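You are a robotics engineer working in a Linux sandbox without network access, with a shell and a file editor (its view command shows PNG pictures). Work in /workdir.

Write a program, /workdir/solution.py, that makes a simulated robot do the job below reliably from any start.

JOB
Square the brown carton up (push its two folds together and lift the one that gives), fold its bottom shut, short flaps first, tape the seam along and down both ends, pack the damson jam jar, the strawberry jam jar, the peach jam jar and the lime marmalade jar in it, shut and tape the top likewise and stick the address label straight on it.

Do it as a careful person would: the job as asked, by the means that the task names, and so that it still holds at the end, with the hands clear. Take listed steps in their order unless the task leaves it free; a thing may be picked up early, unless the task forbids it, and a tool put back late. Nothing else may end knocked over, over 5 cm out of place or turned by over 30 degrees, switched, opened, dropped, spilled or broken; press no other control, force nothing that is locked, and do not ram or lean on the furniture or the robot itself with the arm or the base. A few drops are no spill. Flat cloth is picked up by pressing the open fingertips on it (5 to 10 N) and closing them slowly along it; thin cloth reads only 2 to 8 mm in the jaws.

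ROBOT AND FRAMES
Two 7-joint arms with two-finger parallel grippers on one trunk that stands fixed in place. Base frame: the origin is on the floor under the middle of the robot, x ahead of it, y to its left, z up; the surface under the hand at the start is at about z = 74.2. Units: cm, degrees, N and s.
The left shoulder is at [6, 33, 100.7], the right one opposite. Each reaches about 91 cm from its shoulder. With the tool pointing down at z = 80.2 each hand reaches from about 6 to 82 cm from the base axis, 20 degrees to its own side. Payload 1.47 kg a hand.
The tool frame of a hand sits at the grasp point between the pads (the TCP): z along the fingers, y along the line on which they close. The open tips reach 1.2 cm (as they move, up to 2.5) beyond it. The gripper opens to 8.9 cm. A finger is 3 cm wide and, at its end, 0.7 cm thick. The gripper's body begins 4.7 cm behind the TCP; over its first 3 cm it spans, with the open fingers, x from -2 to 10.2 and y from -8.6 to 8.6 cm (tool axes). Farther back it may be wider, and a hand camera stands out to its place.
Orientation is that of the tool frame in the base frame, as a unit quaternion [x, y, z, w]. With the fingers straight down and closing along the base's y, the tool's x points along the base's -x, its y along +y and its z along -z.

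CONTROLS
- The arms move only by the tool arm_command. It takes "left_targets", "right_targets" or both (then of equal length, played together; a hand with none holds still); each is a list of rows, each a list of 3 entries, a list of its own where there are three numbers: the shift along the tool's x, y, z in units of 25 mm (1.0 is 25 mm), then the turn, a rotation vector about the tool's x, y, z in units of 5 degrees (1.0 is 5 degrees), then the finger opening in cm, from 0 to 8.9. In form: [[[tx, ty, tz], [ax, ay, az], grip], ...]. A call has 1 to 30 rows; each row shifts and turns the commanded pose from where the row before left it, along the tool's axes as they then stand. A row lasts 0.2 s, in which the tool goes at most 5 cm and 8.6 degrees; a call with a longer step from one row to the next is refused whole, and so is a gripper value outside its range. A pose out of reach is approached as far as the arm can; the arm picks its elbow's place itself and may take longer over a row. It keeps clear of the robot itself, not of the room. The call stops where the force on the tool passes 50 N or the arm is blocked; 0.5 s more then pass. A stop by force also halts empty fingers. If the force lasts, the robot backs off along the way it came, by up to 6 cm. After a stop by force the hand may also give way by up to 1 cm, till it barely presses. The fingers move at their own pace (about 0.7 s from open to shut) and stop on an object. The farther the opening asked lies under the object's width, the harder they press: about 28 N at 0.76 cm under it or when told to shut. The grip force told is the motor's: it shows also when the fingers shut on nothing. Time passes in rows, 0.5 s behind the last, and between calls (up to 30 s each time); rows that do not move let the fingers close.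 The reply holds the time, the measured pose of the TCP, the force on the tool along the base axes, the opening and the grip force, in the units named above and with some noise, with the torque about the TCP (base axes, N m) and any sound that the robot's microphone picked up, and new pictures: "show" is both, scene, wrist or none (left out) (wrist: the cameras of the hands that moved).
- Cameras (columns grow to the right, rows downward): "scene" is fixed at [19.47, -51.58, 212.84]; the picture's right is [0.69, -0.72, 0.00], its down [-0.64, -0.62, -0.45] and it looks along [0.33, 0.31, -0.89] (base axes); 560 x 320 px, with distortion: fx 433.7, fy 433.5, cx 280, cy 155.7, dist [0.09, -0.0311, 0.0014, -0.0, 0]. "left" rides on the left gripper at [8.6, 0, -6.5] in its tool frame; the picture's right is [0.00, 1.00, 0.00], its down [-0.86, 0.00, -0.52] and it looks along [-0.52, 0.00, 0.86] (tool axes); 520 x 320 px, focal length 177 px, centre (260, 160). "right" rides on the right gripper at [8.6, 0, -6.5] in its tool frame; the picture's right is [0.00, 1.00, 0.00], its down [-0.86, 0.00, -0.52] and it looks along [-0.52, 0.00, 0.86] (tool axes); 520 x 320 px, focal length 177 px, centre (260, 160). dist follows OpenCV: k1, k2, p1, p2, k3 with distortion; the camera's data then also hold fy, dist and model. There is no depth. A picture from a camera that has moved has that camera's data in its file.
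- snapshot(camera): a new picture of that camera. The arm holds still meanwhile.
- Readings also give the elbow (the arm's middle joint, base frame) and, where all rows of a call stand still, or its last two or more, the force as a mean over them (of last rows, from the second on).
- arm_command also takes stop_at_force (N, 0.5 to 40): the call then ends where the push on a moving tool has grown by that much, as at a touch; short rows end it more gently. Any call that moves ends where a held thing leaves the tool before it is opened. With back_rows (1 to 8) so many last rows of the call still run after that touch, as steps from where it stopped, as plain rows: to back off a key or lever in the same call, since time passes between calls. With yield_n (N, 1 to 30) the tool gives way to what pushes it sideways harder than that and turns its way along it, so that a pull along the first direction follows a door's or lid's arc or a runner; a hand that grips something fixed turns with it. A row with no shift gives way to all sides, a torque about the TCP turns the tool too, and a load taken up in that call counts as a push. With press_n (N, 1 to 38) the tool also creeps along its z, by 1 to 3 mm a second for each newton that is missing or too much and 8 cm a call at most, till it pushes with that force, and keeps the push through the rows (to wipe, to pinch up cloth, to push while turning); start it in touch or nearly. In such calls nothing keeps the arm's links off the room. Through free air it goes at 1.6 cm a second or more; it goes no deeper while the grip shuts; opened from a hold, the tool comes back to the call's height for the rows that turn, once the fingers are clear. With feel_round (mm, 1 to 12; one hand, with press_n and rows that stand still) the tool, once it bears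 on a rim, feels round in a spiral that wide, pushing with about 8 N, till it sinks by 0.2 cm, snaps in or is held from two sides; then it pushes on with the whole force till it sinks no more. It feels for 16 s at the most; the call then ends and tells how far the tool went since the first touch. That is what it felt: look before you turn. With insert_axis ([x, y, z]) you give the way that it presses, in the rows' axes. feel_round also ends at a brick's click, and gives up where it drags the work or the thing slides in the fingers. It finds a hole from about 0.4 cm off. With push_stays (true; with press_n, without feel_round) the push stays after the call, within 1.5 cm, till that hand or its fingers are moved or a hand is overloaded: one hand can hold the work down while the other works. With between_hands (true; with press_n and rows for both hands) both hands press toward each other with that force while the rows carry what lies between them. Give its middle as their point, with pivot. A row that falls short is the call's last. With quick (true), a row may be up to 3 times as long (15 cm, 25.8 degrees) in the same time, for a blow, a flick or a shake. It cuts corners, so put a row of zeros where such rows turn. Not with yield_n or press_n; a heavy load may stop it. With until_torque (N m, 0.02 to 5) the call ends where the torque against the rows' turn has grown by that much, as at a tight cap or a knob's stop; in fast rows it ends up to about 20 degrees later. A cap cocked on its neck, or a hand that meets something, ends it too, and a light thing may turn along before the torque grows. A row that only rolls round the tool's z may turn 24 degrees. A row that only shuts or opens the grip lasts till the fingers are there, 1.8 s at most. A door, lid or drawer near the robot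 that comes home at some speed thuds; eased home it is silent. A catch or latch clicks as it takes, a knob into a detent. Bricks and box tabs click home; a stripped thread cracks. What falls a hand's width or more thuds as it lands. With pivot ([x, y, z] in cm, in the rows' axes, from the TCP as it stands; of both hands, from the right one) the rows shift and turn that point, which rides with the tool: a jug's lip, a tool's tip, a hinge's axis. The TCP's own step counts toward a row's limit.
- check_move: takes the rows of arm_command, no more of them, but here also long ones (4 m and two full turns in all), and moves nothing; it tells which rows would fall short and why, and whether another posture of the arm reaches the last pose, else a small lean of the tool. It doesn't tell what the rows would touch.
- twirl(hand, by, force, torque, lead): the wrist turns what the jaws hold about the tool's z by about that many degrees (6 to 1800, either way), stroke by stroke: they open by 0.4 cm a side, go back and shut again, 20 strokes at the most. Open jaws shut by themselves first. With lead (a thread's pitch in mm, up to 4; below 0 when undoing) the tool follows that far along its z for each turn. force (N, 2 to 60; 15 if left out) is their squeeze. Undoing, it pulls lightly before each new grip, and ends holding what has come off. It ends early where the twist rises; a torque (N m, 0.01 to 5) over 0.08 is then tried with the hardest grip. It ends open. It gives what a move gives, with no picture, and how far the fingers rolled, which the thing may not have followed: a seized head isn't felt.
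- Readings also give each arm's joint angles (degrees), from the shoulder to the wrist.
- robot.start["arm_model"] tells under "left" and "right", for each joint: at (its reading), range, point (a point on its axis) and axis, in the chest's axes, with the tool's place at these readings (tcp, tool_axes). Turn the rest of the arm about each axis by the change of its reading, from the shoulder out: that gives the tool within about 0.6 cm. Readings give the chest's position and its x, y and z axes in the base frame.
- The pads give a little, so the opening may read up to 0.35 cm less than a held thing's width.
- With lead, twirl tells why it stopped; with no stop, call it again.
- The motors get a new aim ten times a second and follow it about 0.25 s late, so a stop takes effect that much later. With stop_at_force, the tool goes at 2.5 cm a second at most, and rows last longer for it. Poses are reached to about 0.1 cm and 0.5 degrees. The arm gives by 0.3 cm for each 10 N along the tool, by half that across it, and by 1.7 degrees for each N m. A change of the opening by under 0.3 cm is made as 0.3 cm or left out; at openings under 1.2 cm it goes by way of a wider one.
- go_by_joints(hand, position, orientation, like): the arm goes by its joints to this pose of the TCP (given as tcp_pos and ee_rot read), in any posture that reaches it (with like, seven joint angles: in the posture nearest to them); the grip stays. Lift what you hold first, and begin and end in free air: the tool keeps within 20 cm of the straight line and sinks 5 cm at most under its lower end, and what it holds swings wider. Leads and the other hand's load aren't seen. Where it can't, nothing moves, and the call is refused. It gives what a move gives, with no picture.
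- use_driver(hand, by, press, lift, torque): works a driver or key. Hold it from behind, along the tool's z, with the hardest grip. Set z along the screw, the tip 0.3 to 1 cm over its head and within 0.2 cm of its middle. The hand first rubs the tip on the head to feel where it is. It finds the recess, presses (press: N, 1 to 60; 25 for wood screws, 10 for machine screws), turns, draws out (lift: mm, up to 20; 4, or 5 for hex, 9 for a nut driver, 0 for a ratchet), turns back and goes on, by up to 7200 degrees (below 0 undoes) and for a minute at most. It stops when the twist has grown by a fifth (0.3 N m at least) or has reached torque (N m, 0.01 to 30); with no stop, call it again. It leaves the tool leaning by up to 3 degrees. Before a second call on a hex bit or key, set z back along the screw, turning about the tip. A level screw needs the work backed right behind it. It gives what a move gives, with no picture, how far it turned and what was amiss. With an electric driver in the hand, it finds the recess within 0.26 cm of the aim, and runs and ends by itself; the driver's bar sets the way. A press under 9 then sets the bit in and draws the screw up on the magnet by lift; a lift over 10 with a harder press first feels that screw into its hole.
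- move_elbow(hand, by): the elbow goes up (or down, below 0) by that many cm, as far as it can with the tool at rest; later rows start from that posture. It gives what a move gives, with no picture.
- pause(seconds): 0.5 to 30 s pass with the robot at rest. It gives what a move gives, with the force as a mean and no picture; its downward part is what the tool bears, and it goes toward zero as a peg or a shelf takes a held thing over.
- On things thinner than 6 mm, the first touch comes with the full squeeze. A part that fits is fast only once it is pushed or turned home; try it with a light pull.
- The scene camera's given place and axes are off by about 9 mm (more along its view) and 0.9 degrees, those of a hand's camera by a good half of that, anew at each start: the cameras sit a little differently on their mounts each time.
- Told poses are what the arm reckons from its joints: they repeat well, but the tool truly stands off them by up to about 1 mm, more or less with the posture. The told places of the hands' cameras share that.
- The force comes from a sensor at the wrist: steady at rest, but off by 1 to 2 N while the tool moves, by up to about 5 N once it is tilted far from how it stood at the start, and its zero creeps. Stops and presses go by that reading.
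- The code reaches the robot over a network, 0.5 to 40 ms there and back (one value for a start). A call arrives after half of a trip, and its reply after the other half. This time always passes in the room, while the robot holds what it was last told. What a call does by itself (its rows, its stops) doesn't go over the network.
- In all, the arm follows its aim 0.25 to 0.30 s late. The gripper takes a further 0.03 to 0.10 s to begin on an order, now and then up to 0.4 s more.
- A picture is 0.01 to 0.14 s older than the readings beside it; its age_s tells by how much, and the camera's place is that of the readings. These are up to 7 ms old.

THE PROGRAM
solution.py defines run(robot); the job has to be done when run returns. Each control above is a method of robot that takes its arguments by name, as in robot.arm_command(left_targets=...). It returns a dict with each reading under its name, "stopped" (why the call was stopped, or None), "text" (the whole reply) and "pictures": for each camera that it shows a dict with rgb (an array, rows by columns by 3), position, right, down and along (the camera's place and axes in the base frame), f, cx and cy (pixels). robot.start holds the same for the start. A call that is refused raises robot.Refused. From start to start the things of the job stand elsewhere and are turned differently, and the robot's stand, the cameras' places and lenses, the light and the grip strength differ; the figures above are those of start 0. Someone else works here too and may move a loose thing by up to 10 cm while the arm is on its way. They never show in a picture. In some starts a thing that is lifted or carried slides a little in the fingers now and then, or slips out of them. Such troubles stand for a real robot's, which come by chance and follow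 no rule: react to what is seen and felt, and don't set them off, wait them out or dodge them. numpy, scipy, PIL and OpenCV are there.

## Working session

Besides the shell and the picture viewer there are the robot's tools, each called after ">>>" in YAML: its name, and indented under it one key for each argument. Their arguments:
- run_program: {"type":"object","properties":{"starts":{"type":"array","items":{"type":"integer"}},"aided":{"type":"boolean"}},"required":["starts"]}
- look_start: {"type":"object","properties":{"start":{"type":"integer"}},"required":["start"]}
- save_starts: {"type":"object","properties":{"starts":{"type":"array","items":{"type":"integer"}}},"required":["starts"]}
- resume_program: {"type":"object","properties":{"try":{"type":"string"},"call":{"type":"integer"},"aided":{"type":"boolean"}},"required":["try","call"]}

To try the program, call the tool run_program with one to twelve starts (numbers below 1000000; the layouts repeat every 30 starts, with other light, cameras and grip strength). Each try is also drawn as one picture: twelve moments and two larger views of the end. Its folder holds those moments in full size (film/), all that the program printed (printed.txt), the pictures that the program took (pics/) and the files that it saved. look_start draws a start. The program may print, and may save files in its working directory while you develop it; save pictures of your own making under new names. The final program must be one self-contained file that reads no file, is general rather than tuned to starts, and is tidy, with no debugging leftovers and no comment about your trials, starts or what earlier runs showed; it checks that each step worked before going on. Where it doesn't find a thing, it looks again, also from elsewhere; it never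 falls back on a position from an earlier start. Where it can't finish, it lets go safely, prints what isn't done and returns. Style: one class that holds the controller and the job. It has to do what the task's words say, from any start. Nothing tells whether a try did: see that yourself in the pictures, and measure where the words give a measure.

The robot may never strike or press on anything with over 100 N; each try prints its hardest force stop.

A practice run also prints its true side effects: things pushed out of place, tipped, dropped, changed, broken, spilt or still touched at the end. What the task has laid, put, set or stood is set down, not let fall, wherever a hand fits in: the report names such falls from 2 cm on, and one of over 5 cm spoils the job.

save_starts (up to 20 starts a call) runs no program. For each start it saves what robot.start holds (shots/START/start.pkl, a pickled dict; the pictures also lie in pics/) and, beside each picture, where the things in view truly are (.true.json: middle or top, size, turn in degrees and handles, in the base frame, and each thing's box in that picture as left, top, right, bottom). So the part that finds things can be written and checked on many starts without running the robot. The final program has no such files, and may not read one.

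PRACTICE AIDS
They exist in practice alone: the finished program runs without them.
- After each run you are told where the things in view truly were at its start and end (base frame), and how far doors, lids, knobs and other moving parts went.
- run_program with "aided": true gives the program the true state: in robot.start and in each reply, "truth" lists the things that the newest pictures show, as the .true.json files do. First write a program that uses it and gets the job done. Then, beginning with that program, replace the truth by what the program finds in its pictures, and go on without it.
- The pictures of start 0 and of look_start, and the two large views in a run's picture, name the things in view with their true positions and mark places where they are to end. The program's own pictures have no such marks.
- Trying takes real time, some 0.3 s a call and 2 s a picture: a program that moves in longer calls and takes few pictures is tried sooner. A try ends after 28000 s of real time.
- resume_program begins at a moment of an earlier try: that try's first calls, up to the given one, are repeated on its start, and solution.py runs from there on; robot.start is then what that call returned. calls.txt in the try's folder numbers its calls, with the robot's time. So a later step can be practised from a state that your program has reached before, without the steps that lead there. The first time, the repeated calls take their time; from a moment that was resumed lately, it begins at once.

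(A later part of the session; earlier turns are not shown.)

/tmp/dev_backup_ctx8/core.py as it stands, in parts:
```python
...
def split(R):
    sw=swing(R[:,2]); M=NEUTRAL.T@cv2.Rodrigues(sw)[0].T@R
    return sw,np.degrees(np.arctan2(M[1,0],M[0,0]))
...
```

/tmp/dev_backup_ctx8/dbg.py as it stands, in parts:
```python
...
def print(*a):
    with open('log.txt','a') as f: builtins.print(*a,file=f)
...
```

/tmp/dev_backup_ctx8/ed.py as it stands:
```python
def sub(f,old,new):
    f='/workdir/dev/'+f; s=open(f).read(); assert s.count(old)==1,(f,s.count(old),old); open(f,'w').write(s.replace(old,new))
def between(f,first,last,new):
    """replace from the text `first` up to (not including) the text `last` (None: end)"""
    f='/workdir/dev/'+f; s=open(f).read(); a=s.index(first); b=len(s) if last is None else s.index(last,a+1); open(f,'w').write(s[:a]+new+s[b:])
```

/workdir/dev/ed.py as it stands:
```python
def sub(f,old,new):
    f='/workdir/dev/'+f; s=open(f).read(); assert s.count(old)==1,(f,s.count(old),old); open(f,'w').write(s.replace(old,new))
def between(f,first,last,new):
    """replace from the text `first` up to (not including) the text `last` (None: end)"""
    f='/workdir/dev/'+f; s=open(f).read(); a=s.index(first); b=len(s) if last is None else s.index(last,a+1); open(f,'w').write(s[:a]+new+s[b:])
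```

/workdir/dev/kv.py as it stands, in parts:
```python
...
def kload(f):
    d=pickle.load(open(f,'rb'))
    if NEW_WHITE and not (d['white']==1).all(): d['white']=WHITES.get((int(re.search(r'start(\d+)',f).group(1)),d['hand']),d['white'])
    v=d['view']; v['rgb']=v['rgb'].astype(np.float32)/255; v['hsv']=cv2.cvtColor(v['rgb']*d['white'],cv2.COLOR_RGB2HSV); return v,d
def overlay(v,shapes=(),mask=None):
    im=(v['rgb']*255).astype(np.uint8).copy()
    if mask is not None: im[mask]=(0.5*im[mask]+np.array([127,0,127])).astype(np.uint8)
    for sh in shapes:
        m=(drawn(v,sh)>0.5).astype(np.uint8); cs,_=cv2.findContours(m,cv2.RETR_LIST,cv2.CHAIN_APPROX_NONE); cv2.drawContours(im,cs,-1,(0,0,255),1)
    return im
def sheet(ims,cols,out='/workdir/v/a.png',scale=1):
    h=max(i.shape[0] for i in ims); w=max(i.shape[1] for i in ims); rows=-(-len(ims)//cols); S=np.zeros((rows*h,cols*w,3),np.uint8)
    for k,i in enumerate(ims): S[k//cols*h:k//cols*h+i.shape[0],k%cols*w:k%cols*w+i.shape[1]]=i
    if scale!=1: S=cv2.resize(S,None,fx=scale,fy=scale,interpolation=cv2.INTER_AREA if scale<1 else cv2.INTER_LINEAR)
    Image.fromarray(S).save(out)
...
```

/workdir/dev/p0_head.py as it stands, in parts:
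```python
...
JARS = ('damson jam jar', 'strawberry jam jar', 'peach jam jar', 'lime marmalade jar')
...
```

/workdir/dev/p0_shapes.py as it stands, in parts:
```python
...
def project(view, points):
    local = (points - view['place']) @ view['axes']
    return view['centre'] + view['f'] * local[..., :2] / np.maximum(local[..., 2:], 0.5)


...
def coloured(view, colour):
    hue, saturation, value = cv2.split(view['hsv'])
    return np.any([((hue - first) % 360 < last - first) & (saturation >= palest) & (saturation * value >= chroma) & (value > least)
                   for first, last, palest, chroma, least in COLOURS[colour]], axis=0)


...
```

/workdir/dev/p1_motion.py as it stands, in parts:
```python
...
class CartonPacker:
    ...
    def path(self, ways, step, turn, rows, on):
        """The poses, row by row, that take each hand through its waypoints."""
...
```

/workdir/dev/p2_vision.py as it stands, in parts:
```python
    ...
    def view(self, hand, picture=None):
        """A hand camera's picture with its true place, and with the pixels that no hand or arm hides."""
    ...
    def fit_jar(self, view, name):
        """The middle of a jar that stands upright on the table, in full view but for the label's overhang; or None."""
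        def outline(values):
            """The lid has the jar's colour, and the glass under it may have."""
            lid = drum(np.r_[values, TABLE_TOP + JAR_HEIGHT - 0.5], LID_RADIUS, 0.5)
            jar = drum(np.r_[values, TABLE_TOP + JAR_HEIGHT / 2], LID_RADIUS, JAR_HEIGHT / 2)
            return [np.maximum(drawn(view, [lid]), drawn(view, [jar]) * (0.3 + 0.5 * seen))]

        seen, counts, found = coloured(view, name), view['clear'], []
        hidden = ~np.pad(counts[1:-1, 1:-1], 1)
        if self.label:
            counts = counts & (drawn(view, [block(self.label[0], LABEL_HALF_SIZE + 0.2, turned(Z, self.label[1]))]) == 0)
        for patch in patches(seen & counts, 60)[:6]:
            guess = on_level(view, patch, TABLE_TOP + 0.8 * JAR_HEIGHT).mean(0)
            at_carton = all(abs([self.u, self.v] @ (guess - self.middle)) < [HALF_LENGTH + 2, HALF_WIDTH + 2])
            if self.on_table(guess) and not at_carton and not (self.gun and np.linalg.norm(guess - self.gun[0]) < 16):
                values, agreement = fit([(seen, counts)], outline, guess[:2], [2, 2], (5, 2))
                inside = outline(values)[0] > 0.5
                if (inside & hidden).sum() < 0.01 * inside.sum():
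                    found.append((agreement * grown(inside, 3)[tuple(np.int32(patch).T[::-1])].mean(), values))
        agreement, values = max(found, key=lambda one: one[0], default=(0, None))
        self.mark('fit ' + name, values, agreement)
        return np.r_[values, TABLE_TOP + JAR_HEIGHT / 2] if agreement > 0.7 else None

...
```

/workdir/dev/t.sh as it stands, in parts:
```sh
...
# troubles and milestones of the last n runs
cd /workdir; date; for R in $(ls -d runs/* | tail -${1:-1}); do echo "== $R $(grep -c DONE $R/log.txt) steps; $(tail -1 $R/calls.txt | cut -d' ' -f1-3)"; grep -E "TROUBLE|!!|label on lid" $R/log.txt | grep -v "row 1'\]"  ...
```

```bash
cd /workdir && ls runs/076_start160 | head -100 | tr '\n' ' '; echo; grep -nE "fit .* jar|jar gripped|jar down|lid |TROUBLE|DONE|over carton" runs/076_start160/log.txt | sed -E 's/ L\[.*//' | grep -v "None 0" | cut -c1-150 | tail -70; cat dev/truth.py
```

```text
calls.pkl calls.txt film film.png k000_left.pkl k000_right.pkl k004_right.pkl k007_left.pkl k008_right.pkl k013_left.pkl k014_right.pkl k019_left.pkl k020_right.pkl k026_right.pkl k032_right.pkl k051_right.pkl k071_right.pkl k078_right.pkl k086_right.pkl k088_left.pkl k116_right.pkl k120_right.pkl k124_right.pkl k129_right.pkl k133_right.pkl k200_right.pkl k202_right.pkl k204_right.pkl k208_left.pkl k212_right.pkl k232_right.pkl k250_right.pkl k269_right.pkl k276_right.pkl k289_right.pkl k291_left.pkl k296_right.pkl k308_right.pkl k311_left.pkl k325_right.pkl k337_right.pkl k340_left.pkl k354_right.pkl k366_right.pkl k373_right.pkl k375_left.pkl k384_right.pkl k386_left.pkl k391_left.pkl k405_right.pkl k417_right.pkl k425_right.pkl k427_left.pkl k454_right.pkl k458_right.pkl k462_right.pkl k467_right.pkl k471_right.pkl k541_right.pkl k543_right.pkl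 k545_right.pkl k549_left.pkl k554_left.pkl k562_right.pkl k604_right.pkl log.txt pics printed.txt solution.py states.pkl 
10:20 fit damson jam jar [54.14 19.96] 0.9
11:20 fit strawberry jam jar [63.67 22.5 ] 0.85
12:20 fit peach jam jar [63.84 14.26] 0.79
13:20 fit lime marmalade jar [71.66 29.4 ] 0.9
14:24 DONE looking the table over
15:24 DONE finding the jars
33:51 DONE squaring the carton up
43:71 DONE standing it bottom up
129:210 DONE shutting and taping its bottom
132:225 on lid
154:269 DONE turning it over
166:294 DONE opening it wide
167:296 fit damson jam jar [54.19 19.98] 0.92
168:296 fit strawberry jam jar [63.71 22.48] 0.93
169:296 fit peach jam jar [63.74 14.29] 0.91
171:299 jar gripped
172:301 over carton
173:302 jar down
177:308 lid damson jam jar [-4.2  3. ] 0.72
178:308 DONE packing the damson jam jar
179:311 fit strawberry jam jar [63.6  22.47] 0.92
180:311 fit peach jam jar [63.57 14.25] 0.89
182:314 jar gripped
183:318 jar down
185:325 fit strawberry jam jar [54.18 11.96] 0.95
186:325 fit peach jam jar [63.67 14.29] 0.94
188:328 jar gripped
189:330 over carton
190:331 jar down
194:337 lid strawberry jam jar [4.6 2.8] 0.84
195:337 lid damson jam jar [-4.2  3. ] 0.72
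196:337 DONE packing the strawberry jam jar
197:340 fit peach jam jar [63.63 14.33] 0.81
198:340 fit lime marmalade jar [71.48 29.43] 0.94
199:343 jar gripped
200:347 jar down
202:354 fit peach jam jar [57.15 12.11] 0.94
203:354 fit lime marmalade jar [82.04  8.79] 0.91
204:357 jar gripped
205:359 over carton
206:360 jar down
210:366 lid strawberry jam jar [4.6 2.8] 0.84
211:366 lid damson jam jar [-4.2  3. ] 0.71
212:366 lid peach jam jar [-4.6 -3. ] 0.83
213:366 DONE packing the peach jam jar
214:367 TROUBLE the lime marmalade jar is out of reach
217:373 lid strawberry jam jar [4.6 2.8] 0.83
218:373 lid damson jam jar [-4.2  3. ] 0.71
219:373 lid peach jam jar [-4.6 -3. ] 0.83
220:375 fit lime marmalade jar [80.45  9.93] 0.98
221:378 TROUBLE the lime marmalade jar is out of reach
224:384 lid strawberry jam jar [4.8 3. ] 0.84
225:384 lid damson jam jar [-4.2  3. ] 0.7
226:384 lid peach jam jar [-4.8 -3. ] 0.84
227:386 fit lime marmalade jar [71.69 29.46] 0.92
228:391 fit lime marmalade jar [71.57 29.3 ] 0.91
229:394 jar gripped
230:398 jar down
232:405 fit lime marmalade jar [53.86 12.07] 0.92
233:408 jar gripped
234:410 over carton
235:411 jar down
239:417 lid strawberry jam jar [4.6 2.8] 0.83
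240:417 lid lime marmalade jar [ 4.8 -2.6] 0.72
241:417 lid damson jam jar [-4.4  3. ] 0.71
242:417 lid peach jam jar [-4.6 -3. ] 0.83
243:417 DONE packing the lime marmalade jar
328:551 DONE shutting and taping its top
343:604 label on lid [-0.02 -0.16] -0.42
344:604 DONE sticking the label on
import builtins, pickle
REFUSED_FREE=0
np.set_printoptions(precision=2,suppress=True,linewidth=200)
def log(*a):
    with open('log.txt','a') as f: builtins.print(*a,file=f)
def r1(v): return '['+','.join('%.1f'%x for x in v)+']'
class Dev(CartonPacker):
    ncall=0; verbose=True; shots=0
    def call(s,name,**kw):
        with open('states.pkl','ab') as f: pickle.dump((s.ncall,{k:v for k,v in s.__dict__.items() if k not in('robot','reading','overview','peek','heard')}),f)
        s.ncall+=1; before={h:(s.reading[h+'_joint angles'],s.aim[h]) for h in HANDS}; r=s.logged(name,kw)
        with open('calls.pkl','ab') as f: pickle.dump(dict(n=s.ncall,name=name,kw=kw,before=before,after={k:v for k,v in r.items() if k not in('pictures','truth')}),f)
        if (r['stopped'] and 'as was asked' not in r['stopped']) or 'out of reach' in r['text']:
            log('  !!',s.ncall,(r['stopped'] or '')[:110],[l[:210] for l in r['text'].split('\n') if 'out of reach' in l],[[int(x) for x in s.reading[h+'_joint angles']] for h in HANDS])
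            if s.strict and ('passed its limit' in (r['stopped'] or '') or 'blocked' in (r['stopped'] or '')): s.need(False,'hard stop')
        snd=[l for l in r['text'].split('\n') if 'ound' in l or 'heard' in l or 'microphone' in l]
        s.heard=s.heard+[l.replace('heard: ','') for l in snd]
        return r
    def logged(s,name,kw):
        try: return super().call(name,**kw)
        except Refusal as e: s.ncall-=REFUSED_FREE; log('  !!',s.ncall,name,e); raise
    def T(s):
        T=s.reading.get('truth',[]); T=T['things'] if isinstance(T,dict) else T
        return {t['name'].replace('brown carton ',''):t for t in T}
    def mark(s,tag,*values):
        if values: return log(s.ncall,tag,*[np.round(v,2) if v is not None and not isinstance(v,str) else v for v in values])
        B=np.array([s.u,s.v,Z]); out=[s.ncall,tag]
        if tag.startswith('roll'):
            p,R=s.pose('right'); a,A,_=s.aim['right']; o=s.at(0,0,LID)
            return log(*out,'at',r1((B@(p+R@s.roller-o))[::2]),'aim',r1((B@(a+A@s.roller-o))[::2]),'F'+r1(B@s.force('right')),'LF'+r1(B@s.force('left')),*s.noises())
        for h in HANDS:
            out+=[h[0].upper()+r1(B@(s.tips(h)-s.middle)),'F'+r1(B@s.force(h)),'w%.1f'%s.opening(h),str([int(x) for x in s.reading[h+'_joint angles']]).replace(' ','')]
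        if s.held==('right','tape gun') and s.roller is not None and s.opening('right')>1.5 and s.aim['right'][2]==0:
            p,R=s.pose('right'); out+=['roller'+r1(B@(p+R@s.roller-s.at(0,0,LID)))]
        if tag in('flat','lifted'): out+=['span %.2f'%np.linalg.norm(s.tips('left')-s.tips('right'))]
        log(*out,*s.noises())
        if s.verbose and tag in s.peek: s.state()
    heard=[]
    def noises(s): h,s.heard=s.heard,[]; return h
    peek=(); strict=True
    def state(s,cam='scene'):
        s.call('snapshot',camera=cam); T=s.T(); B=np.array([s.u,s.v,Z])
        nm=lambda n:''.join(w[:2] if w in('back','bottom') else w[0] for w in n.split() if w!='flap')
        log('     ',' '.join(f"{nm(n)}={t['now']}" for n,t in T.items() if 'now' in t),'|',*[nm(n)+r1(B@(np.array(t['centre'])-s.middle)) for n,t in T.items() if n.endswith(('wall','carton')) or ' jar' in n and np.linalg.norm(np.array(t['centre'])-s.middle)<12],T.get('inside',{}).get('yaw'))
    def view(s,hand,picture=None):
        v=super().view(hand,picture)
        pickle.dump(dict(view={**v,'rgb':(v['rgb']*255).astype(np.uint8),'hsv':None},white=s.white[hand],truth=s.T(),hand=hand,pose=s.pose(hand),box=(s.middle,s.u,s.stance,s.leans),gun=s.gun,mat=s.mat),open('k%03d_%s.pkl'%(s.ncall,hand),'wb')); return v
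    def fit_carton(s,view,stance,any_flaps):
        r=super().fit_carton(view,stance,any_flaps)
        if any_flaps: s.call('snapshot',camera='scene'); log('      flaps',' '.join(f"{n}={t['now']}" for n,t in s.T().items() if 'now' in t and 'flap' in n))
        T=s.T()
        if r[0]>GOOD_FIT and 'left wall' in T and 'right wall' in T and s.stance!='flat':
            l,q=np.array(T['left wall']['centre']),np.array(T['right wall']['centre']); log('      true',r1((l+q)/2),'%.1f'%((bearing(q-l)+180)%180-180),'wall',T['left wall'].get('now'))
        return r

def resumed(robot):
    import base64; b=Dev(robot); b.__dict__.update(pickle.loads(base64.b64decode(STATE))); return b
def guarded(b,job):
    try: job()
    except Trouble as e: log('GAVE UP',repr(e))
    b.state()
```

```bash
cd /workdir && cat > /tmp/a.py <<'E'
exec(open('/workdir/dev/kv.py').read())
ims=[]
for f in ('k354_right','k375_left'):
    v,d=kload('/workdir/runs/076_start160/%s.pkl'%f)
    ims+= [overlay(v), overlay(v,mask=coloured(v,'lime marmalade jar'))]
    print(d['mat'], {k:(t['centre'],t.get('size')) for k,t in d['truth'].items() if 'flap' not in k and 'wall' not in k})
sheet(ims,2)
E
python3 /tmp/a.py
```

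```text
Traceback (most recent call last):
  File "/tmp/a.py", line 6, in <module>
    print(d['mat'], {k:(t['centre'],t.get('size')) for k,t in d['truth'].items() if 'flap' not in k and 'wall' not in k})
                        ~^^^^^^^^^^
KeyError: 'centre'
```

View /workdir/v/a.png

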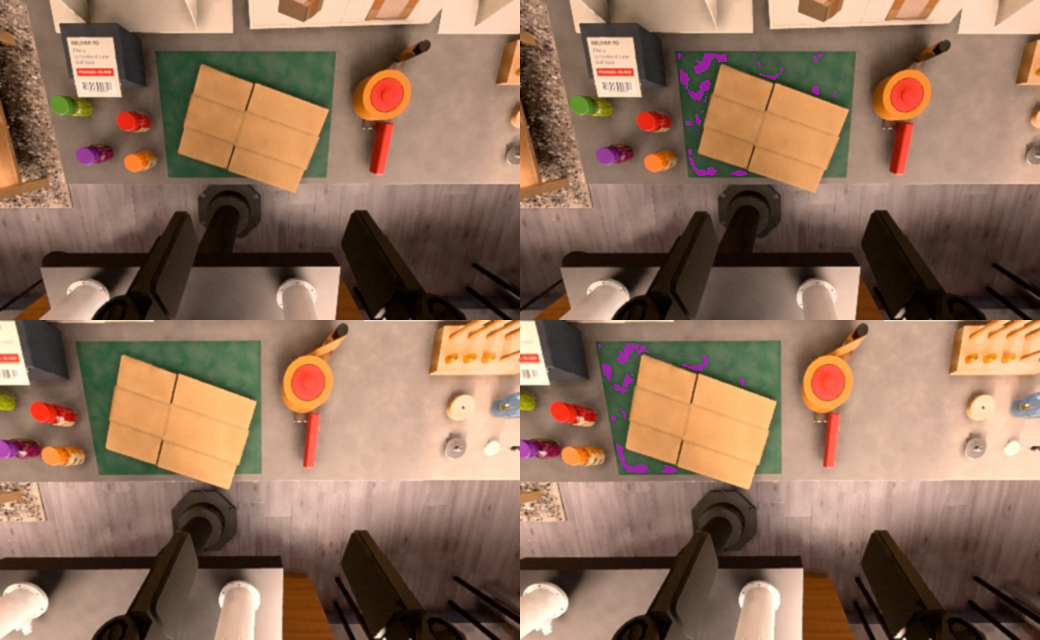

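```bash
cd /workdir && cat > /tmp/a.py <<'E'
exec(open('/workdir/dev/kv.py').read())
ims=[]
for f in ('k354_right','k375_left'):
    v,d=kload('/workdir/runs/076_start160/%s.pkl'%f)
    ims+= [overlay(v), overlay(v,mask=coloured(v,'lime marmalade jar'))]
    print(d['mat'], {k:(t.get('centre'),t.get('size')) for k,t in d['truth'].items() if 'flap' not in k and 'wall' not in k})
sheet(ims,2)
E
python3 /tmp/a.py
```

```text
[ 65.99 -12.98  74.2 ] {'brown carton': ([65.2, -11.3, 78.9], [20.0, 9.1, 0.4]), 'damson jam jar': ([59.3, -12.0, 78.0], [5.0, 5.0, 6.2]), 'inside': (None, [18.8, 12.8]), 'strawberry jam jar': ([66.4, -17.6, 78.0], [5.0, 5.0, 6.2]), 'peach jam jar': ([57.0, 12.1, 77.1], [5.0, 5.0, 6.2]), 'lime marmalade jar': ([71.6, 29.2, 77.1], [5.0, 5.0, 6.2]), 'address label': ([74.9, 17.6, 81.5], [9.2, 11.4, 0.0]), 'label feeder': ([77.5, 17.8, 77.7], [12.0, 11.8, 7.5])}
[ 65.99 -12.98  74.2 ] {'brown carton': ([65.2, -11.3, 78.9], [20.0, 9.1, 0.4]), 'damson jam jar': ([59.2, -12.0, 78.0], [5.0, 5.0, 6.2]), 'inside': (None, [18.8, 12.8]), 'strawberry jam jar': ([66.3, -17.6, 78.0], [5.0, 5.0, 6.2]), 'peach jam jar': ([55.0, -16.6, 78.0], [5.0, 5.0, 6.2]), 'lime marmalade jar': ([71.6, 29.2, 77.1], [5.0, 5.0, 6.2]), 'address label': ([74.9, 17.6, 81.5], [9.2, 11.4, 0.0])}
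```

View /workdir/v/a.png

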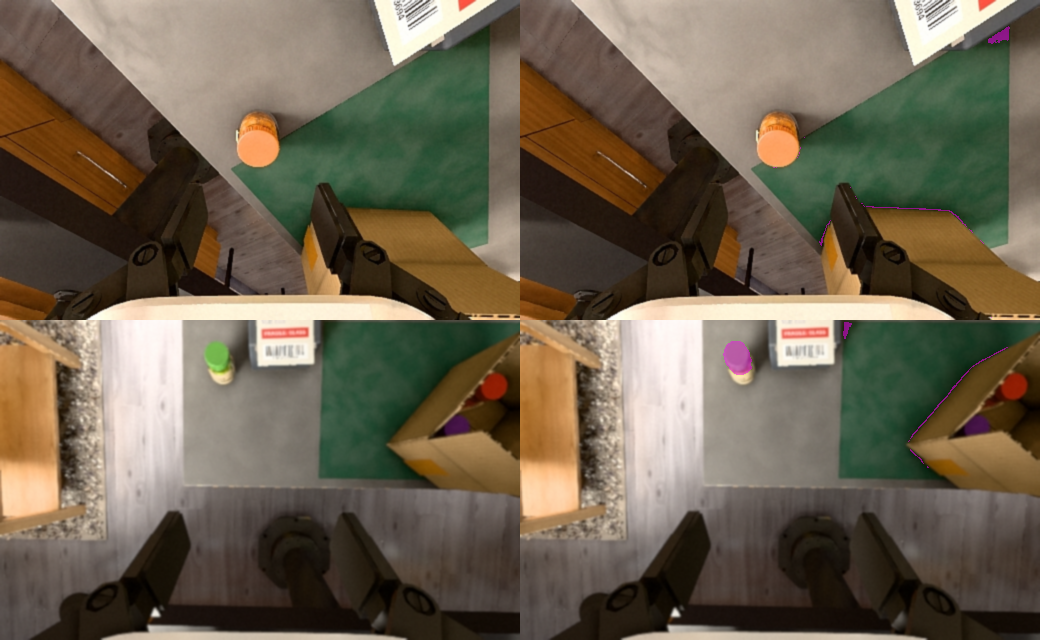

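```bash
cd /workdir && cat > /tmp/a.py <<'E'
exec(open('/workdir/dev/kv.py').read())
for f,box in (('k354_right',(25,45,465,492)),('k375_left',(0,22,320,334))):
    v,d=kload('/workdir/runs/076_start160/%s.pkl'%f)
    m=np.zeros(v['clear'].shape,bool); m[box[0]:box[1],box[2]:box[3]]=1; m&=coloured(v,'lime marmalade jar')
    print(m.sum(), np.percentile(v['hsv'][m],[5,50,95],axis=0).T)
    mm=coloured(v,'mat'); print('mat',np.percentile(v['hsv'][mm],[5,50,95],axis=0).T)
E
python3 /tmp/a.py; cat dev/jarbench.py; cat dev/lidhsv.py
```

```text
193 [[100.88 109.71 114.18]
 [  0.46   0.51   0.6 ]
 [  0.16   0.18   0.19]]
mat [[136.71 146.84 150.89]
 [  0.32   0.41   0.53]
 [  0.26   0.35   0.42]]
83 [[ 80.37 104.07 115.92]
 [  0.46   0.52   0.6 ]
 [  0.13   0.16   0.18]]
mat [[137.23 147.34 151.92]
 [  0.34   0.46   0.62]
 [  0.18   0.29   0.35]]
exec(open('/workdir/dev/kv.py').read())
import os
class Q(Off):
    def mark(s,tag,*v): s.last=v
def cases(pattern):
    for run in sorted(glob.glob('/workdir/runs/'+pattern)):
        if not os.path.exists(run+'/states.pkl'): continue
        S={}
        with open(run+'/states.pkl','rb') as f:
            while True:
                try: n,s=pickle.load(f); S[n]=s
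                except Exception: break
        lines=open(run+'/log.txt').read().split('\n'); ns={int(l.split()[0]) for l in lines if ' fit ' in l and 'jar' in l}
        for k in sorted(glob.glob(run+'/k*.pkl')):
            n=int(os.path.basename(k)[1:4])
            if n>20 and n in ns and n in S: yield k,S[n]
def setup(k,s):
    v,d=kload(k); o=Q(); o.__dict__.update(s); o.reading={}; return o,v,d
if __name__=='__main__':
    res=[]; W=len(sys.argv)>2
    for k,s in cases(sys.argv[1]):
        o,v,d=setup(k,s)
        for name in JARS:
            if name in o.packed: continue
            p=o.fit_jar(v,name); t=d['truth'].get(name); t=np.array(t['centre']) if t else None
            px=project(v,t) if t is not None else None
            inside=t is not None and 170<px[0]<350 and 60<px[1]<215
            res.append((k[14:],name,p,t,inside,o.last[1]))
    pickle.dump(res,open('/tmp/jarres.pkl','wb'))
    err=np.array([np.linalg.norm((p-t)[:2]) for _,_,p,t,_,_ in res if p is not None and t is not None])
    print(len(res),'fits',len(err),'err pct',np.percentile(err,[50,90,97,100]))
    for k,name,p,t,inside,a in res:
        if p is None and inside: print('miss ',k,name[:5],t,'%.2f'%a)
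        if p is not None and (t is None or np.linalg.norm((p-t)[:2])>0.9): print('WRONG',k,name[:5],p,t,'%.2f'%a)
exec(open('/workdir/dev/cardbench.py').read().split("if __name__")[0])
import glob
rows={n:[] for n in JARS}
for f in sorted(glob.glob('runs/0[67]*/k*_right.pkl')):
    d=pickle.load(open(f,'rb'))
    if np.ndim(d['box'][3])<2 or d['box'][2]!='upright' or d['box'][3][1,0]>20 or d['box'][3][1,1]>-10 or d['pose'][0][2]<105: continue
    view,d=kload(f)
    for n in JARS:
        T=d['truth'].get(n)
        if T and np.linalg.norm((np.array(T['centre'])-d['box'][0])[:2])<8 and T['centre'][2]<79 and np.linalg.norm((view['place']-d['box'][0])[:2])<8:
            p=project(view,np.array(T['centre'])+3.1*Z); c,r=int(p[0]),int(p[1])
            rows[n].append(np.median(view['hsv'][r-3:r+4,c-3:c+4].reshape(-1,3),axis=0))
for n,R in rows.items():
    R=np.array(R); R[:,0]=(R[:,0]+30)%360-30; print(n,len(R)); print(np.percentile(R,[0,2,50,98,100],axis=0).T)
```

```bash
cd /workdir && python3 dev/lidhsv.py; cat > /tmp/a.py <<'E'
exec(open('/workdir/dev/jarbench.py').read().split("if __name__")[0])
rows={n:[] for n in JARS}
for f in sorted(glob.glob('runs/0[67]*/k*_*.pkl')):
    try: view,d=kload(f)
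    except Exception: continue
    if (d['white']==1).all(): continue
    for n in JARS:
        T=d['truth'].get(n)
        if T and T['centre'][2]<77.5:
            p=project(view,np.array(T['centre'])+3.1*Z); c,r=int(p[0]),int(p[1])
            if 10<c<510 and 10<r<250 and view['clear'][r,c] and coloured(view,n)[r-1:r+2,c-1:c+2].all() and np.linalg.norm(view['place']-T['centre'])<45:
                rows[n].append((*np.median(view['hsv'][r-1:r+2,c-1:c+2].reshape(-1,3),axis=0),f))
for n,R in rows.items():
    A=np.array([r[:3] for r in R]); A[:,0]=(A[:,0]+30)%360-30; print(n,len(R)); print(np.percentile(A,[0,1,5,50,98,100],axis=0).T); print([(r[3][5:],round(float(r[2]),2)) for r in sorted(R,key=lambda r:r[2])[:4]])
E
python3 /tmp/a.py
```

```text
damson jam jar 314
[[275.62 276.62 279.82 285.31 286.53]
 [  0.55   0.56   0.64   0.83   0.85]
 [  0.24   0.28   0.52   0.67   0.72]]
strawberry jam jar 241
[[2.05 2.34 5.89 8.72 8.95]
 [0.76 0.77 0.88 0.95 0.96]
 [0.43 0.5  0.72 0.9  0.99]]
peach jam jar 163
[[25.77 26.78 29.21 31.   31.12]
 [ 0.77  0.79  0.91  0.97  0.99]
 [ 0.32  0.47  0.66  0.96  0.97]]
lime marmalade jar 80
[[ 88.43  89.22  97.6  106.66 107.1 ]
 [  0.5    0.52   0.72   0.88   0.88]
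 [  0.2    0.24   0.35   0.52   0.54]]
damson jam jar 151
[[270.31 271.15 273.08 274.91 277.02 277.98]
 [  0.46   0.52   0.56   0.61   0.72   0.75]
 [  0.38   0.43   0.49   0.63   0.81   0.87]]
[('071_start57/k333_right.pkl', 0.38), ('067_start46/k443_left.pkl', 0.42), ('075_start178/k072_right.pkl', 0.45), ('075_start178/k279_right.pkl', 0.45)]
strawberry jam jar 299
[[0.59 1.04 2.4  4.49 8.11 8.72]
 [0.34 0.56 0.75 0.85 0.94 0.95]
 [0.43 0.45 0.59 0.77 0.96 1.01]]
[('075_start158/k058_right.pkl', 0.43), ('067_start46/k443_left.pkl', 0.44), ('075_start158/k268_right.pkl', 0.44), ('075_start158/k028_right.pkl', 0.45)]
peach jam jar 333
[[16.02 18.07 20.95 26.38 31.97 35.74]
 [ 0.28  0.43  0.5   0.71  0.92  0.96]
 [ 0.61  0.67  0.77  0.9   1.02  1.03]]
[('075_start158/k357_right.pkl', 0.61), ('063_start61/k043_right.pkl', 0.66), ('065_start61/k043_right.pkl', 0.66), ('071_start57/k408_right.pkl', 0.66)]
lime marmalade jar 523
[[ 96.54  98.25  99.95 104.52 112.53 124.92]
 [  0.18   0.25   0.42   0.57   0.72   0.77]
 [  0.32   0.33   0.41   0.57   0.76   1.  ]]
[('071_start57/k347_right.pkl', 0.32), ('071_start46/k303_left.pkl', 0.32), ('071_start46/k366_left.pkl', 0.32), ('074_start46/k298_left.pkl', 0.33)]
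```

```bash
cd /workdir && python3 dev/jarbench.py '07[1-6]*' | tail -22; python3 - <<'E'
exec(open('/workdir/dev/ed.py').read())
sub('p2_vision.py',"seen, counts, found = coloured(view, name), view['clear'], []","seen, counts, found = coloured(view, name) & (view['hsv'][..., 2] > 0.25), view['clear'], []")
E
echo; python3 dev/jarbench.py '07[1-6]*' | tail -22
```

```text
WRONG 075_start152/k022_right.pkl lime  [65.09  3.45 77.1 ] [64.8  1.8 77.1] 0.92
WRONG 075_start156/k021_right.pkl peach [49.25 11.82 77.1 ] [49.3 10.7 77.2] 0.81
miss  075_start157/k300_right.pkl peach [67.  11.  77.1] 0.00
miss  075_start158/k379_right.pkl peach [ 55.8 -20.2  78. ] 0.00
miss  075_start158/k383_left.pkl peach [ 55.8 -20.2  78. ] 0.00
WRONG 075_start162/k021_right.pkl straw [55.93  5.09 77.1 ] [55.7  6.3 77.1] 0.94
miss  075_start164/k363_right.pkl lime  [54.8 11.4 77.1] 0.00
WRONG 075_start168/k022_right.pkl straw [60.52 -7.33 77.1 ] [60.8 -6.2 77.1] 0.92
WRONG 075_start168/k022_right.pkl peach [53.07 -7.36 77.1 ] [53.  -6.3 77.1] 0.87
miss  075_start168/k308_right.pkl straw [60.8 -6.2 77.1] 0.00
miss  075_start168/k308_right.pkl peach [53.  -6.3 77.1] 0.00
miss  075_start168/k322_right.pkl peach [53.  -6.3 77.1] 0.00
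WRONG 075_start178/k022_right.pkl lime  [68.   -7.19 77.1 ] [67.8 -8.7 77.1] 0.87
WRONG 076_start156/k021_right.pkl peach [49.27 11.85 77.1 ] [49.3 10.7 77.2] 0.78
miss  076_start160/k311_left.pkl lime  [71.6 29.2 77.1] 0.00
WRONG 076_start160/k354_right.pkl lime  [82.04  8.76 77.1 ] [71.6 29.2 77.1] 0.90
WRONG 076_start160/k375_left.pkl lime  [80.34  9.98 77.1 ] [71.6 29.2 77.1] 0.96
WRONG 076_start162/k021_right.pkl straw [55.92  5.05 77.1 ] [55.7  6.3 77.1] 0.94
miss  076_start164/k317_right.pkl lime  [54.8 11.4 77.1] 0.00
miss  076_start171/k308_left.pkl straw [53.1 12.2 77.1] 0.08
WRONG 076_start178/k022_right.pkl lime  [67.98 -7.18 77.1 ] [67.8 -8.7 77.1] 0.88
miss  076_start178/k563_right.pkl lime  [67.8 -8.7 77.1] 0.00

WRONG 074_start41/k021_right.pkl damso [58.77 -1.66 77.1 ] [58.6 -0.4 77.1] 0.97
WRONG 075_start152/k022_right.pkl straw [57.55  3.52 77.1 ] [57.6  2.  77.1] 0.90
WRONG 075_start152/k022_right.pkl lime  [65.09  3.46 77.1 ] [64.8  1.8 77.1] 0.92
WRONG 075_start156/k021_right.pkl peach [49.25 11.82 77.1 ] [49.3 10.7 77.2] 0.81
miss  075_start157/k300_right.pkl peach [67.  11.  77.1] 0.00
miss  075_start158/k379_right.pkl peach [ 55.8 -20.2  78. ] 0.00
miss  075_start158/k383_left.pkl peach [ 55.8 -20.2  78. ] 0.00
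WRONG 075_start162/k021_right.pkl straw [55.93  5.09 77.1 ] [55.7  6.3 77.1] 0.94
miss  075_start164/k363_right.pkl lime  [54.8 11.4 77.1] 0.00
WRONG 075_start168/k022_right.pkl straw [60.52 -7.33 77.1 ] [60.8 -6.2 77.1] 0.92
WRONG 075_start168/k022_right.pkl peach [53.07 -7.36 77.1 ] [53.  -6.3 77.1] 0.87
miss  075_start168/k308_right.pkl straw [60.8 -6.2 77.1] 0.00
miss  075_start168/k308_right.pkl peach [53.  -6.3 77.1] 0.00
miss  075_start168/k322_right.pkl peach [53.  -6.3 77.1] 0.00
WRONG 075_start178/k022_right.pkl lime  [68.   -7.17 77.1 ] [67.8 -8.7 77.1] 0.88
WRONG 076_start156/k021_right.pkl peach [49.27 11.85 77.1 ] [49.3 10.7 77.2] 0.78
miss  076_start160/k311_left.pkl lime  [71.6 29.2 77.1] 0.00
WRONG 076_start162/k021_right.pkl straw [55.92  5.05 77.1 ] [55.7  6.3 77.1] 0.94
miss  076_start164/k317_right.pkl lime  [54.8 11.4 77.1] 0.00
miss  076_start171/k308_left.pkl straw [53.1 12.2 77.1] 0.00
WRONG 076_start178/k022_right.pkl lime  [67.96 -7.16 77.1 ] [67.8 -8.7 77.1] 0.91
miss  076_start178/k563_right.pkl lime  [67.8 -8.7 77.1] 0.00
```

```bash
cd /workdir && grep -nE "gun|TROUBLE|!!|DONE|tape" runs/076_start178/log.txt | sed -E 's/ L\[.*//; s/; the commanded pose is now the measured one//' | cut -c1-220 | sed -n 1,90p; grep -l "slipped out" runs/*/log.txt | tr '\n' ' '
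```

```text
3:22 gun fit [ 71.95 -67.52   2.79] 0.86
14:26 DONE looking the table over
15:26 DONE finding the jars
35:60 DONE squaring the carton up
45:80 DONE standing it bottom up
70:130 gun fit [ 71.98 -67.61   3.28] 0.87
71:134 gun fit [ 71.81 -67.63   2.79] 0.92
72:136 at gun
73:138 gun level
74:139 gun in hand [47.9   0.22  0.13] 0.98
75:  !! 140 stopped in row 14 (right hand): the held thing left the tool [] [[42, 42, 6, 88, 6, -2, -12], [-23, 15, 0, 87, 19, 52, 25]]
76:140 TROUBLE the tape gun slipped out of the fingers
79:148 gun fit [ 72.1  -51.44 -45.76] 0.88
80:150 gun fit [ 72.07 -51.29 -46.62] 0.85
81:154 gun fit [ 72.09 -51.26 -46.33] 0.92
82:  !! 155 stopped in row 2 (right hand): the force on the tool passed its limit at 52 N (the readings are from after the [] [[42, 42, 6, 87, 6, -2, -12], [15, 30, -32, 114, -48, 7, 85]]
83:155 TROUBLE hard stop
86:165 gun fit [ 72.08 -51.33 -46.27] 0.87
87:169 gun fit [ 72.05 -51.29 -46.31] 0.92
88:171 TROUBLE the fingers came down on the tape gun
91:181 gun fit [ 72.13 -51.29 -46.38] 0.87
92:185 gun fit [ 72.09 -51.33 -46.18] 0.92
93:187 TROUBLE the fingers came down on the tape gun
96:197 gun fit [ 72.08 -51.31 -46.46] 0.88
97:201 gun fit [ 72.06 -51.33 -46.33] 0.92
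98:203 TROUBLE the fingers came down on the tape gun
99:203 TROUBLE the fingers came down on the tape gun
100:213 gun fit [ 72.03 -51.35 -46.6 ] 0.87
101:217 gun fit [ 72.08 -51.21 -46.34] 0.92
102:219 TROUBLE the fingers came down on the tape gun
103:227 gun fit [ 72.09 -51.33 -46.51] 0.88
104:231 gun fit [ 72.06 -51.3  -46.52] 0.92
105:233 at gun
106:235 gun level
107:238 gun down
108:244 gun fit [ 71.79 -67.73   2.63] 0.87
114:251 tape [0.49 0.61 0.58]
119:255 tape [0.17 0.57 0.55 0.61 0.52 0.56 0.36]
120:259 tape [0.   0.01 0.02]
126:  !! 292 go_by_joints the robot refused a move (it found no way there; nothing moved)
127:  !! 297 stopped in row 6 (left hand): the arm was blocked (hand on the other arm); the commanded pose is now the measu [] [[33, 26, 22, 90, 42, 28, -36], [0, -9, 3, 106, 0, 64, 7]]
128:297 TROUBLE hard stop
134:309 tape [0.56 0.62 0.55]
139:313 tape [0.27 0.58 0.58 0.62 0.56 0.58 0.26]
140:317 tape [0.   0.01 0.01]
147:334 gun fit [ 71.75 -67.75   2.63] 0.87
148:338 gun fit [ 71.73 -67.73   2.48] 0.92
149:340 at gun
150:342 gun level
151:343 gun in hand [48.87  0.17  0.03] 0.98
153:347 gun in hand [49.21  0.11  0.04] 0.98
205:413 gun down
206:419 gun fit [ 72.13 -67.74   2.16] 0.87
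209:421 tape [0.44 0.44 0.43 0.43 0.42 0.42 0.42]
210:425 tape [0.38 0.37 0.38]
211:429 tape [0.41 0.43 0.42]
212:429 DONE shutting and taping its bottom
237:493 DONE turning it over
249:518 DONE opening it wide
261:532 DONE packing the damson jam jar
273:546 DONE packing the strawberry jam jar
290:575 DONE packing the peach jam jar
293:  !! 581 stopped in row 4 (right hand): the held thing left the tool [] [[-4, -29, 0, 118, 0, 90, -4], [13, 43, 12, 68, -8, 68, 4]]
294:581 TROUBLE the lime marmalade jar slipped out of the fingers
313:607 DONE packing the lime marmalade jar
338:656 gun fit [ 72.15 -67.72   2.19] 0.87
339:660 gun fit [ 72.07 -67.73   2.11] 0.92
340:662 at gun
341:664 gun level
342:665 gun in hand [48.23  0.15 -0.05] 0.98
344:669 gun in hand [49.08  0.06  0.09] 0.98
393:732 gun down
394:738 gun fit [ 72.56 -67.72   2.36] 0.87
397:740 tape [0.45 0.44 0.43 0.43 0.42 0.41 0.42]
398:744 tape [0.41 0.38 0.37]
399:748 tape [0.51 0.46 0.46]
400:748 DONE shutting and taping its top
416:803 DONE sticking the label on
runs/054_start0/log.txt runs/059_start0/log.txt runs/065_start80/log.txt runs/066_start88/log.txt runs/067_start40/log.txt runs/073_start120/log.txt runs/075_start167/log.txt runs/076_start170/log.txt runs/076_start178/log.txt 
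```

View /workdir/runs/076_start178/film.png

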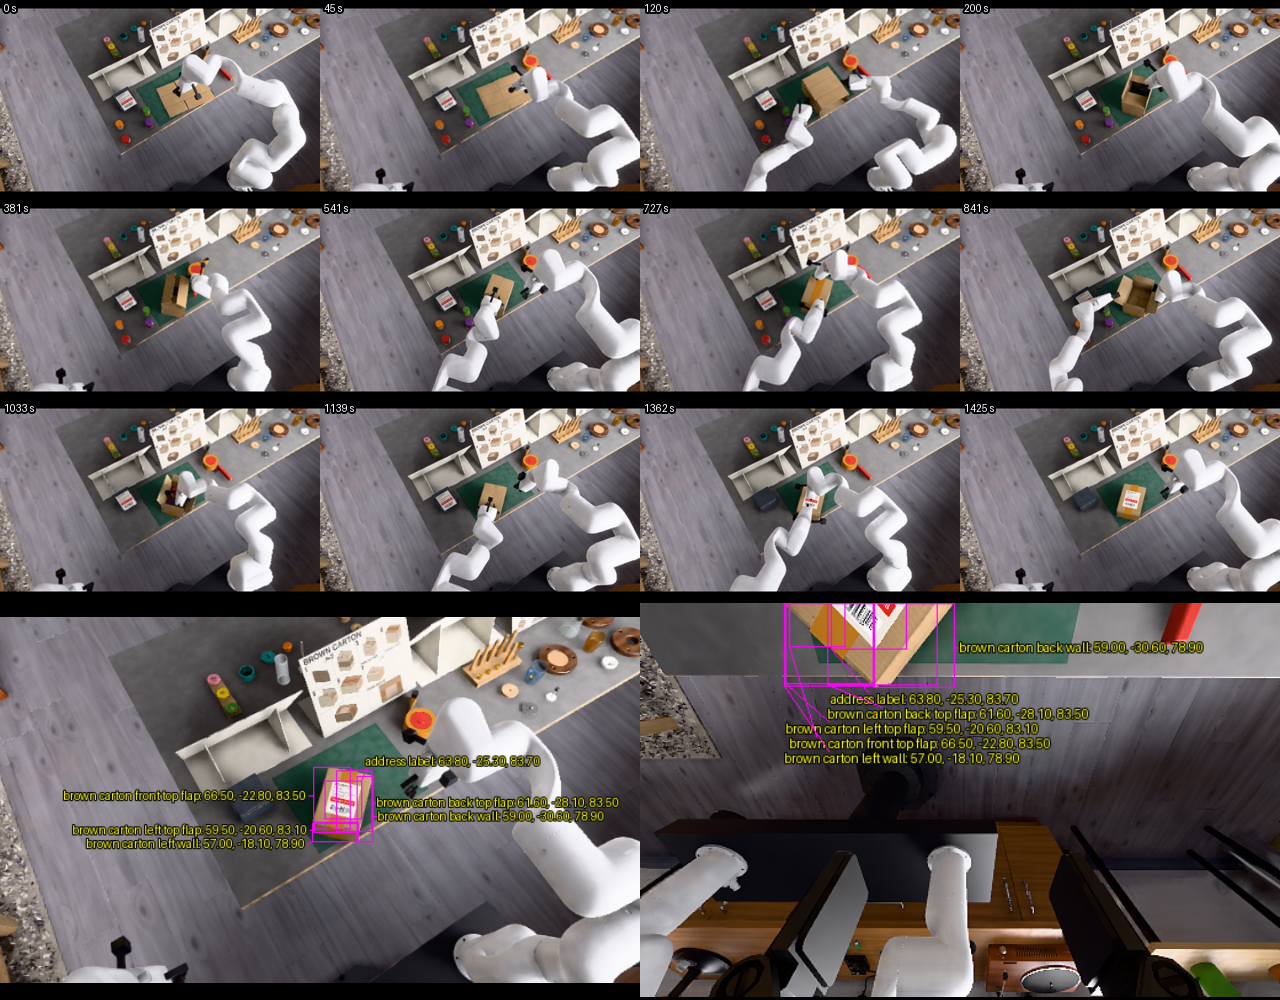

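```bash
cd /workdir && grep -H "slipped out" runs/*/log.txt | sed -E 's/ L\[.*//' | cut -c1-120; cat > /tmp/a.py <<'E'
exec(open('/workdir/dev/kv.py').read())
import os
fs=sorted(glob.glob('/workdir/runs/076_start178/k*.pkl'))
print([os.path.basename(f) for f in fs if 140<int(os.path.basename(f)[1:4])<430])
ims=[]
for n in (148,246,255,259,421,425):
    f=[f for f in fs if int(os.path.basename(f)[1:4])>=n][0]
    v,d=kload(f); ims.append(overlay(v)); print(f)
sheet(ims,2)
E
python3 /tmp/a.py
```

```text
runs/054_start0/log.txt:GAVE UP Slipped('the lime marmalade jar slipped out of the fingers')
runs/059_start0/log.txt:301 TROUBLE the peach jam jar slipped out of the fingers
runs/065_start80/log.txt:280 TROUBLE the strawberry jam jar slipped out of the fingers
runs/066_start88/log.txt:197 TROUBLE the tape gun slipped out of the fingers
runs/067_start40/log.txt:318 TROUBLE the strawberry jam jar slipped out of the fingers
runs/067_start40/log.txt:382 TROUBLE the peach jam jar slipped out of the fingers
runs/073_start120/log.txt:337 TROUBLE the peach jam jar slipped out of the fingers
runs/075_start167/log.txt:491 TROUBLE the tape gun slipped out of the fingers
runs/076_start170/log.txt:415 TROUBLE the lime marmalade jar slipped out of the fingers
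runs/076_start178/log.txt:140 TROUBLE the tape gun slipped out of the fingers
runs/076_start178/log.txt:581 TROUBLE the lime marmalade jar slipped out of the fingers
['k144_right.pkl', 'k148_right.pkl', 'k150_right.pkl', 'k154_right.pkl', 'k161_right.pkl', 'k165_right.pkl', 'k169_right.pkl', 'k177_right.pkl', 'k181_right.pkl', 'k185_right.pkl', 'k193_right.pkl', 'k197_right.pkl', 'k201_right.pkl', 'k213_right.pkl', 'k217_right.pkl', 'k227_right.pkl', 'k231_right.pkl', 'k244_right.pkl', 'k246_right.pkl', 'k248_left.pkl', 'k253_right.pkl', 'k255_right.pkl', 'k257_right.pkl', 'k291_right.pkl', 'k304_right.pkl', 'k306_left.pkl', 'k311_right.pkl', 'k313_right.pkl', 'k315_right.pkl', 'k330_right.pkl', 'k334_right.pkl', 'k338_right.pkl', 'k343_right.pkl', 'k347_right.pkl', 'k419_right.pkl', 'k421_right.pkl', 'k423_right.pkl', 'k427_left.pkl']
/workdir/runs/076_start178/k148_right.pkl
/workdir/runs/076_start178/k246_right.pkl
/workdir/runs/076_start178/k255_right.pkl
/workdir/runs/076_start178/k291_right.pkl
/workdir/runs/076_start178/k421_right.pkl
/workdir/runs/076_start178/k427_left.pkl
```

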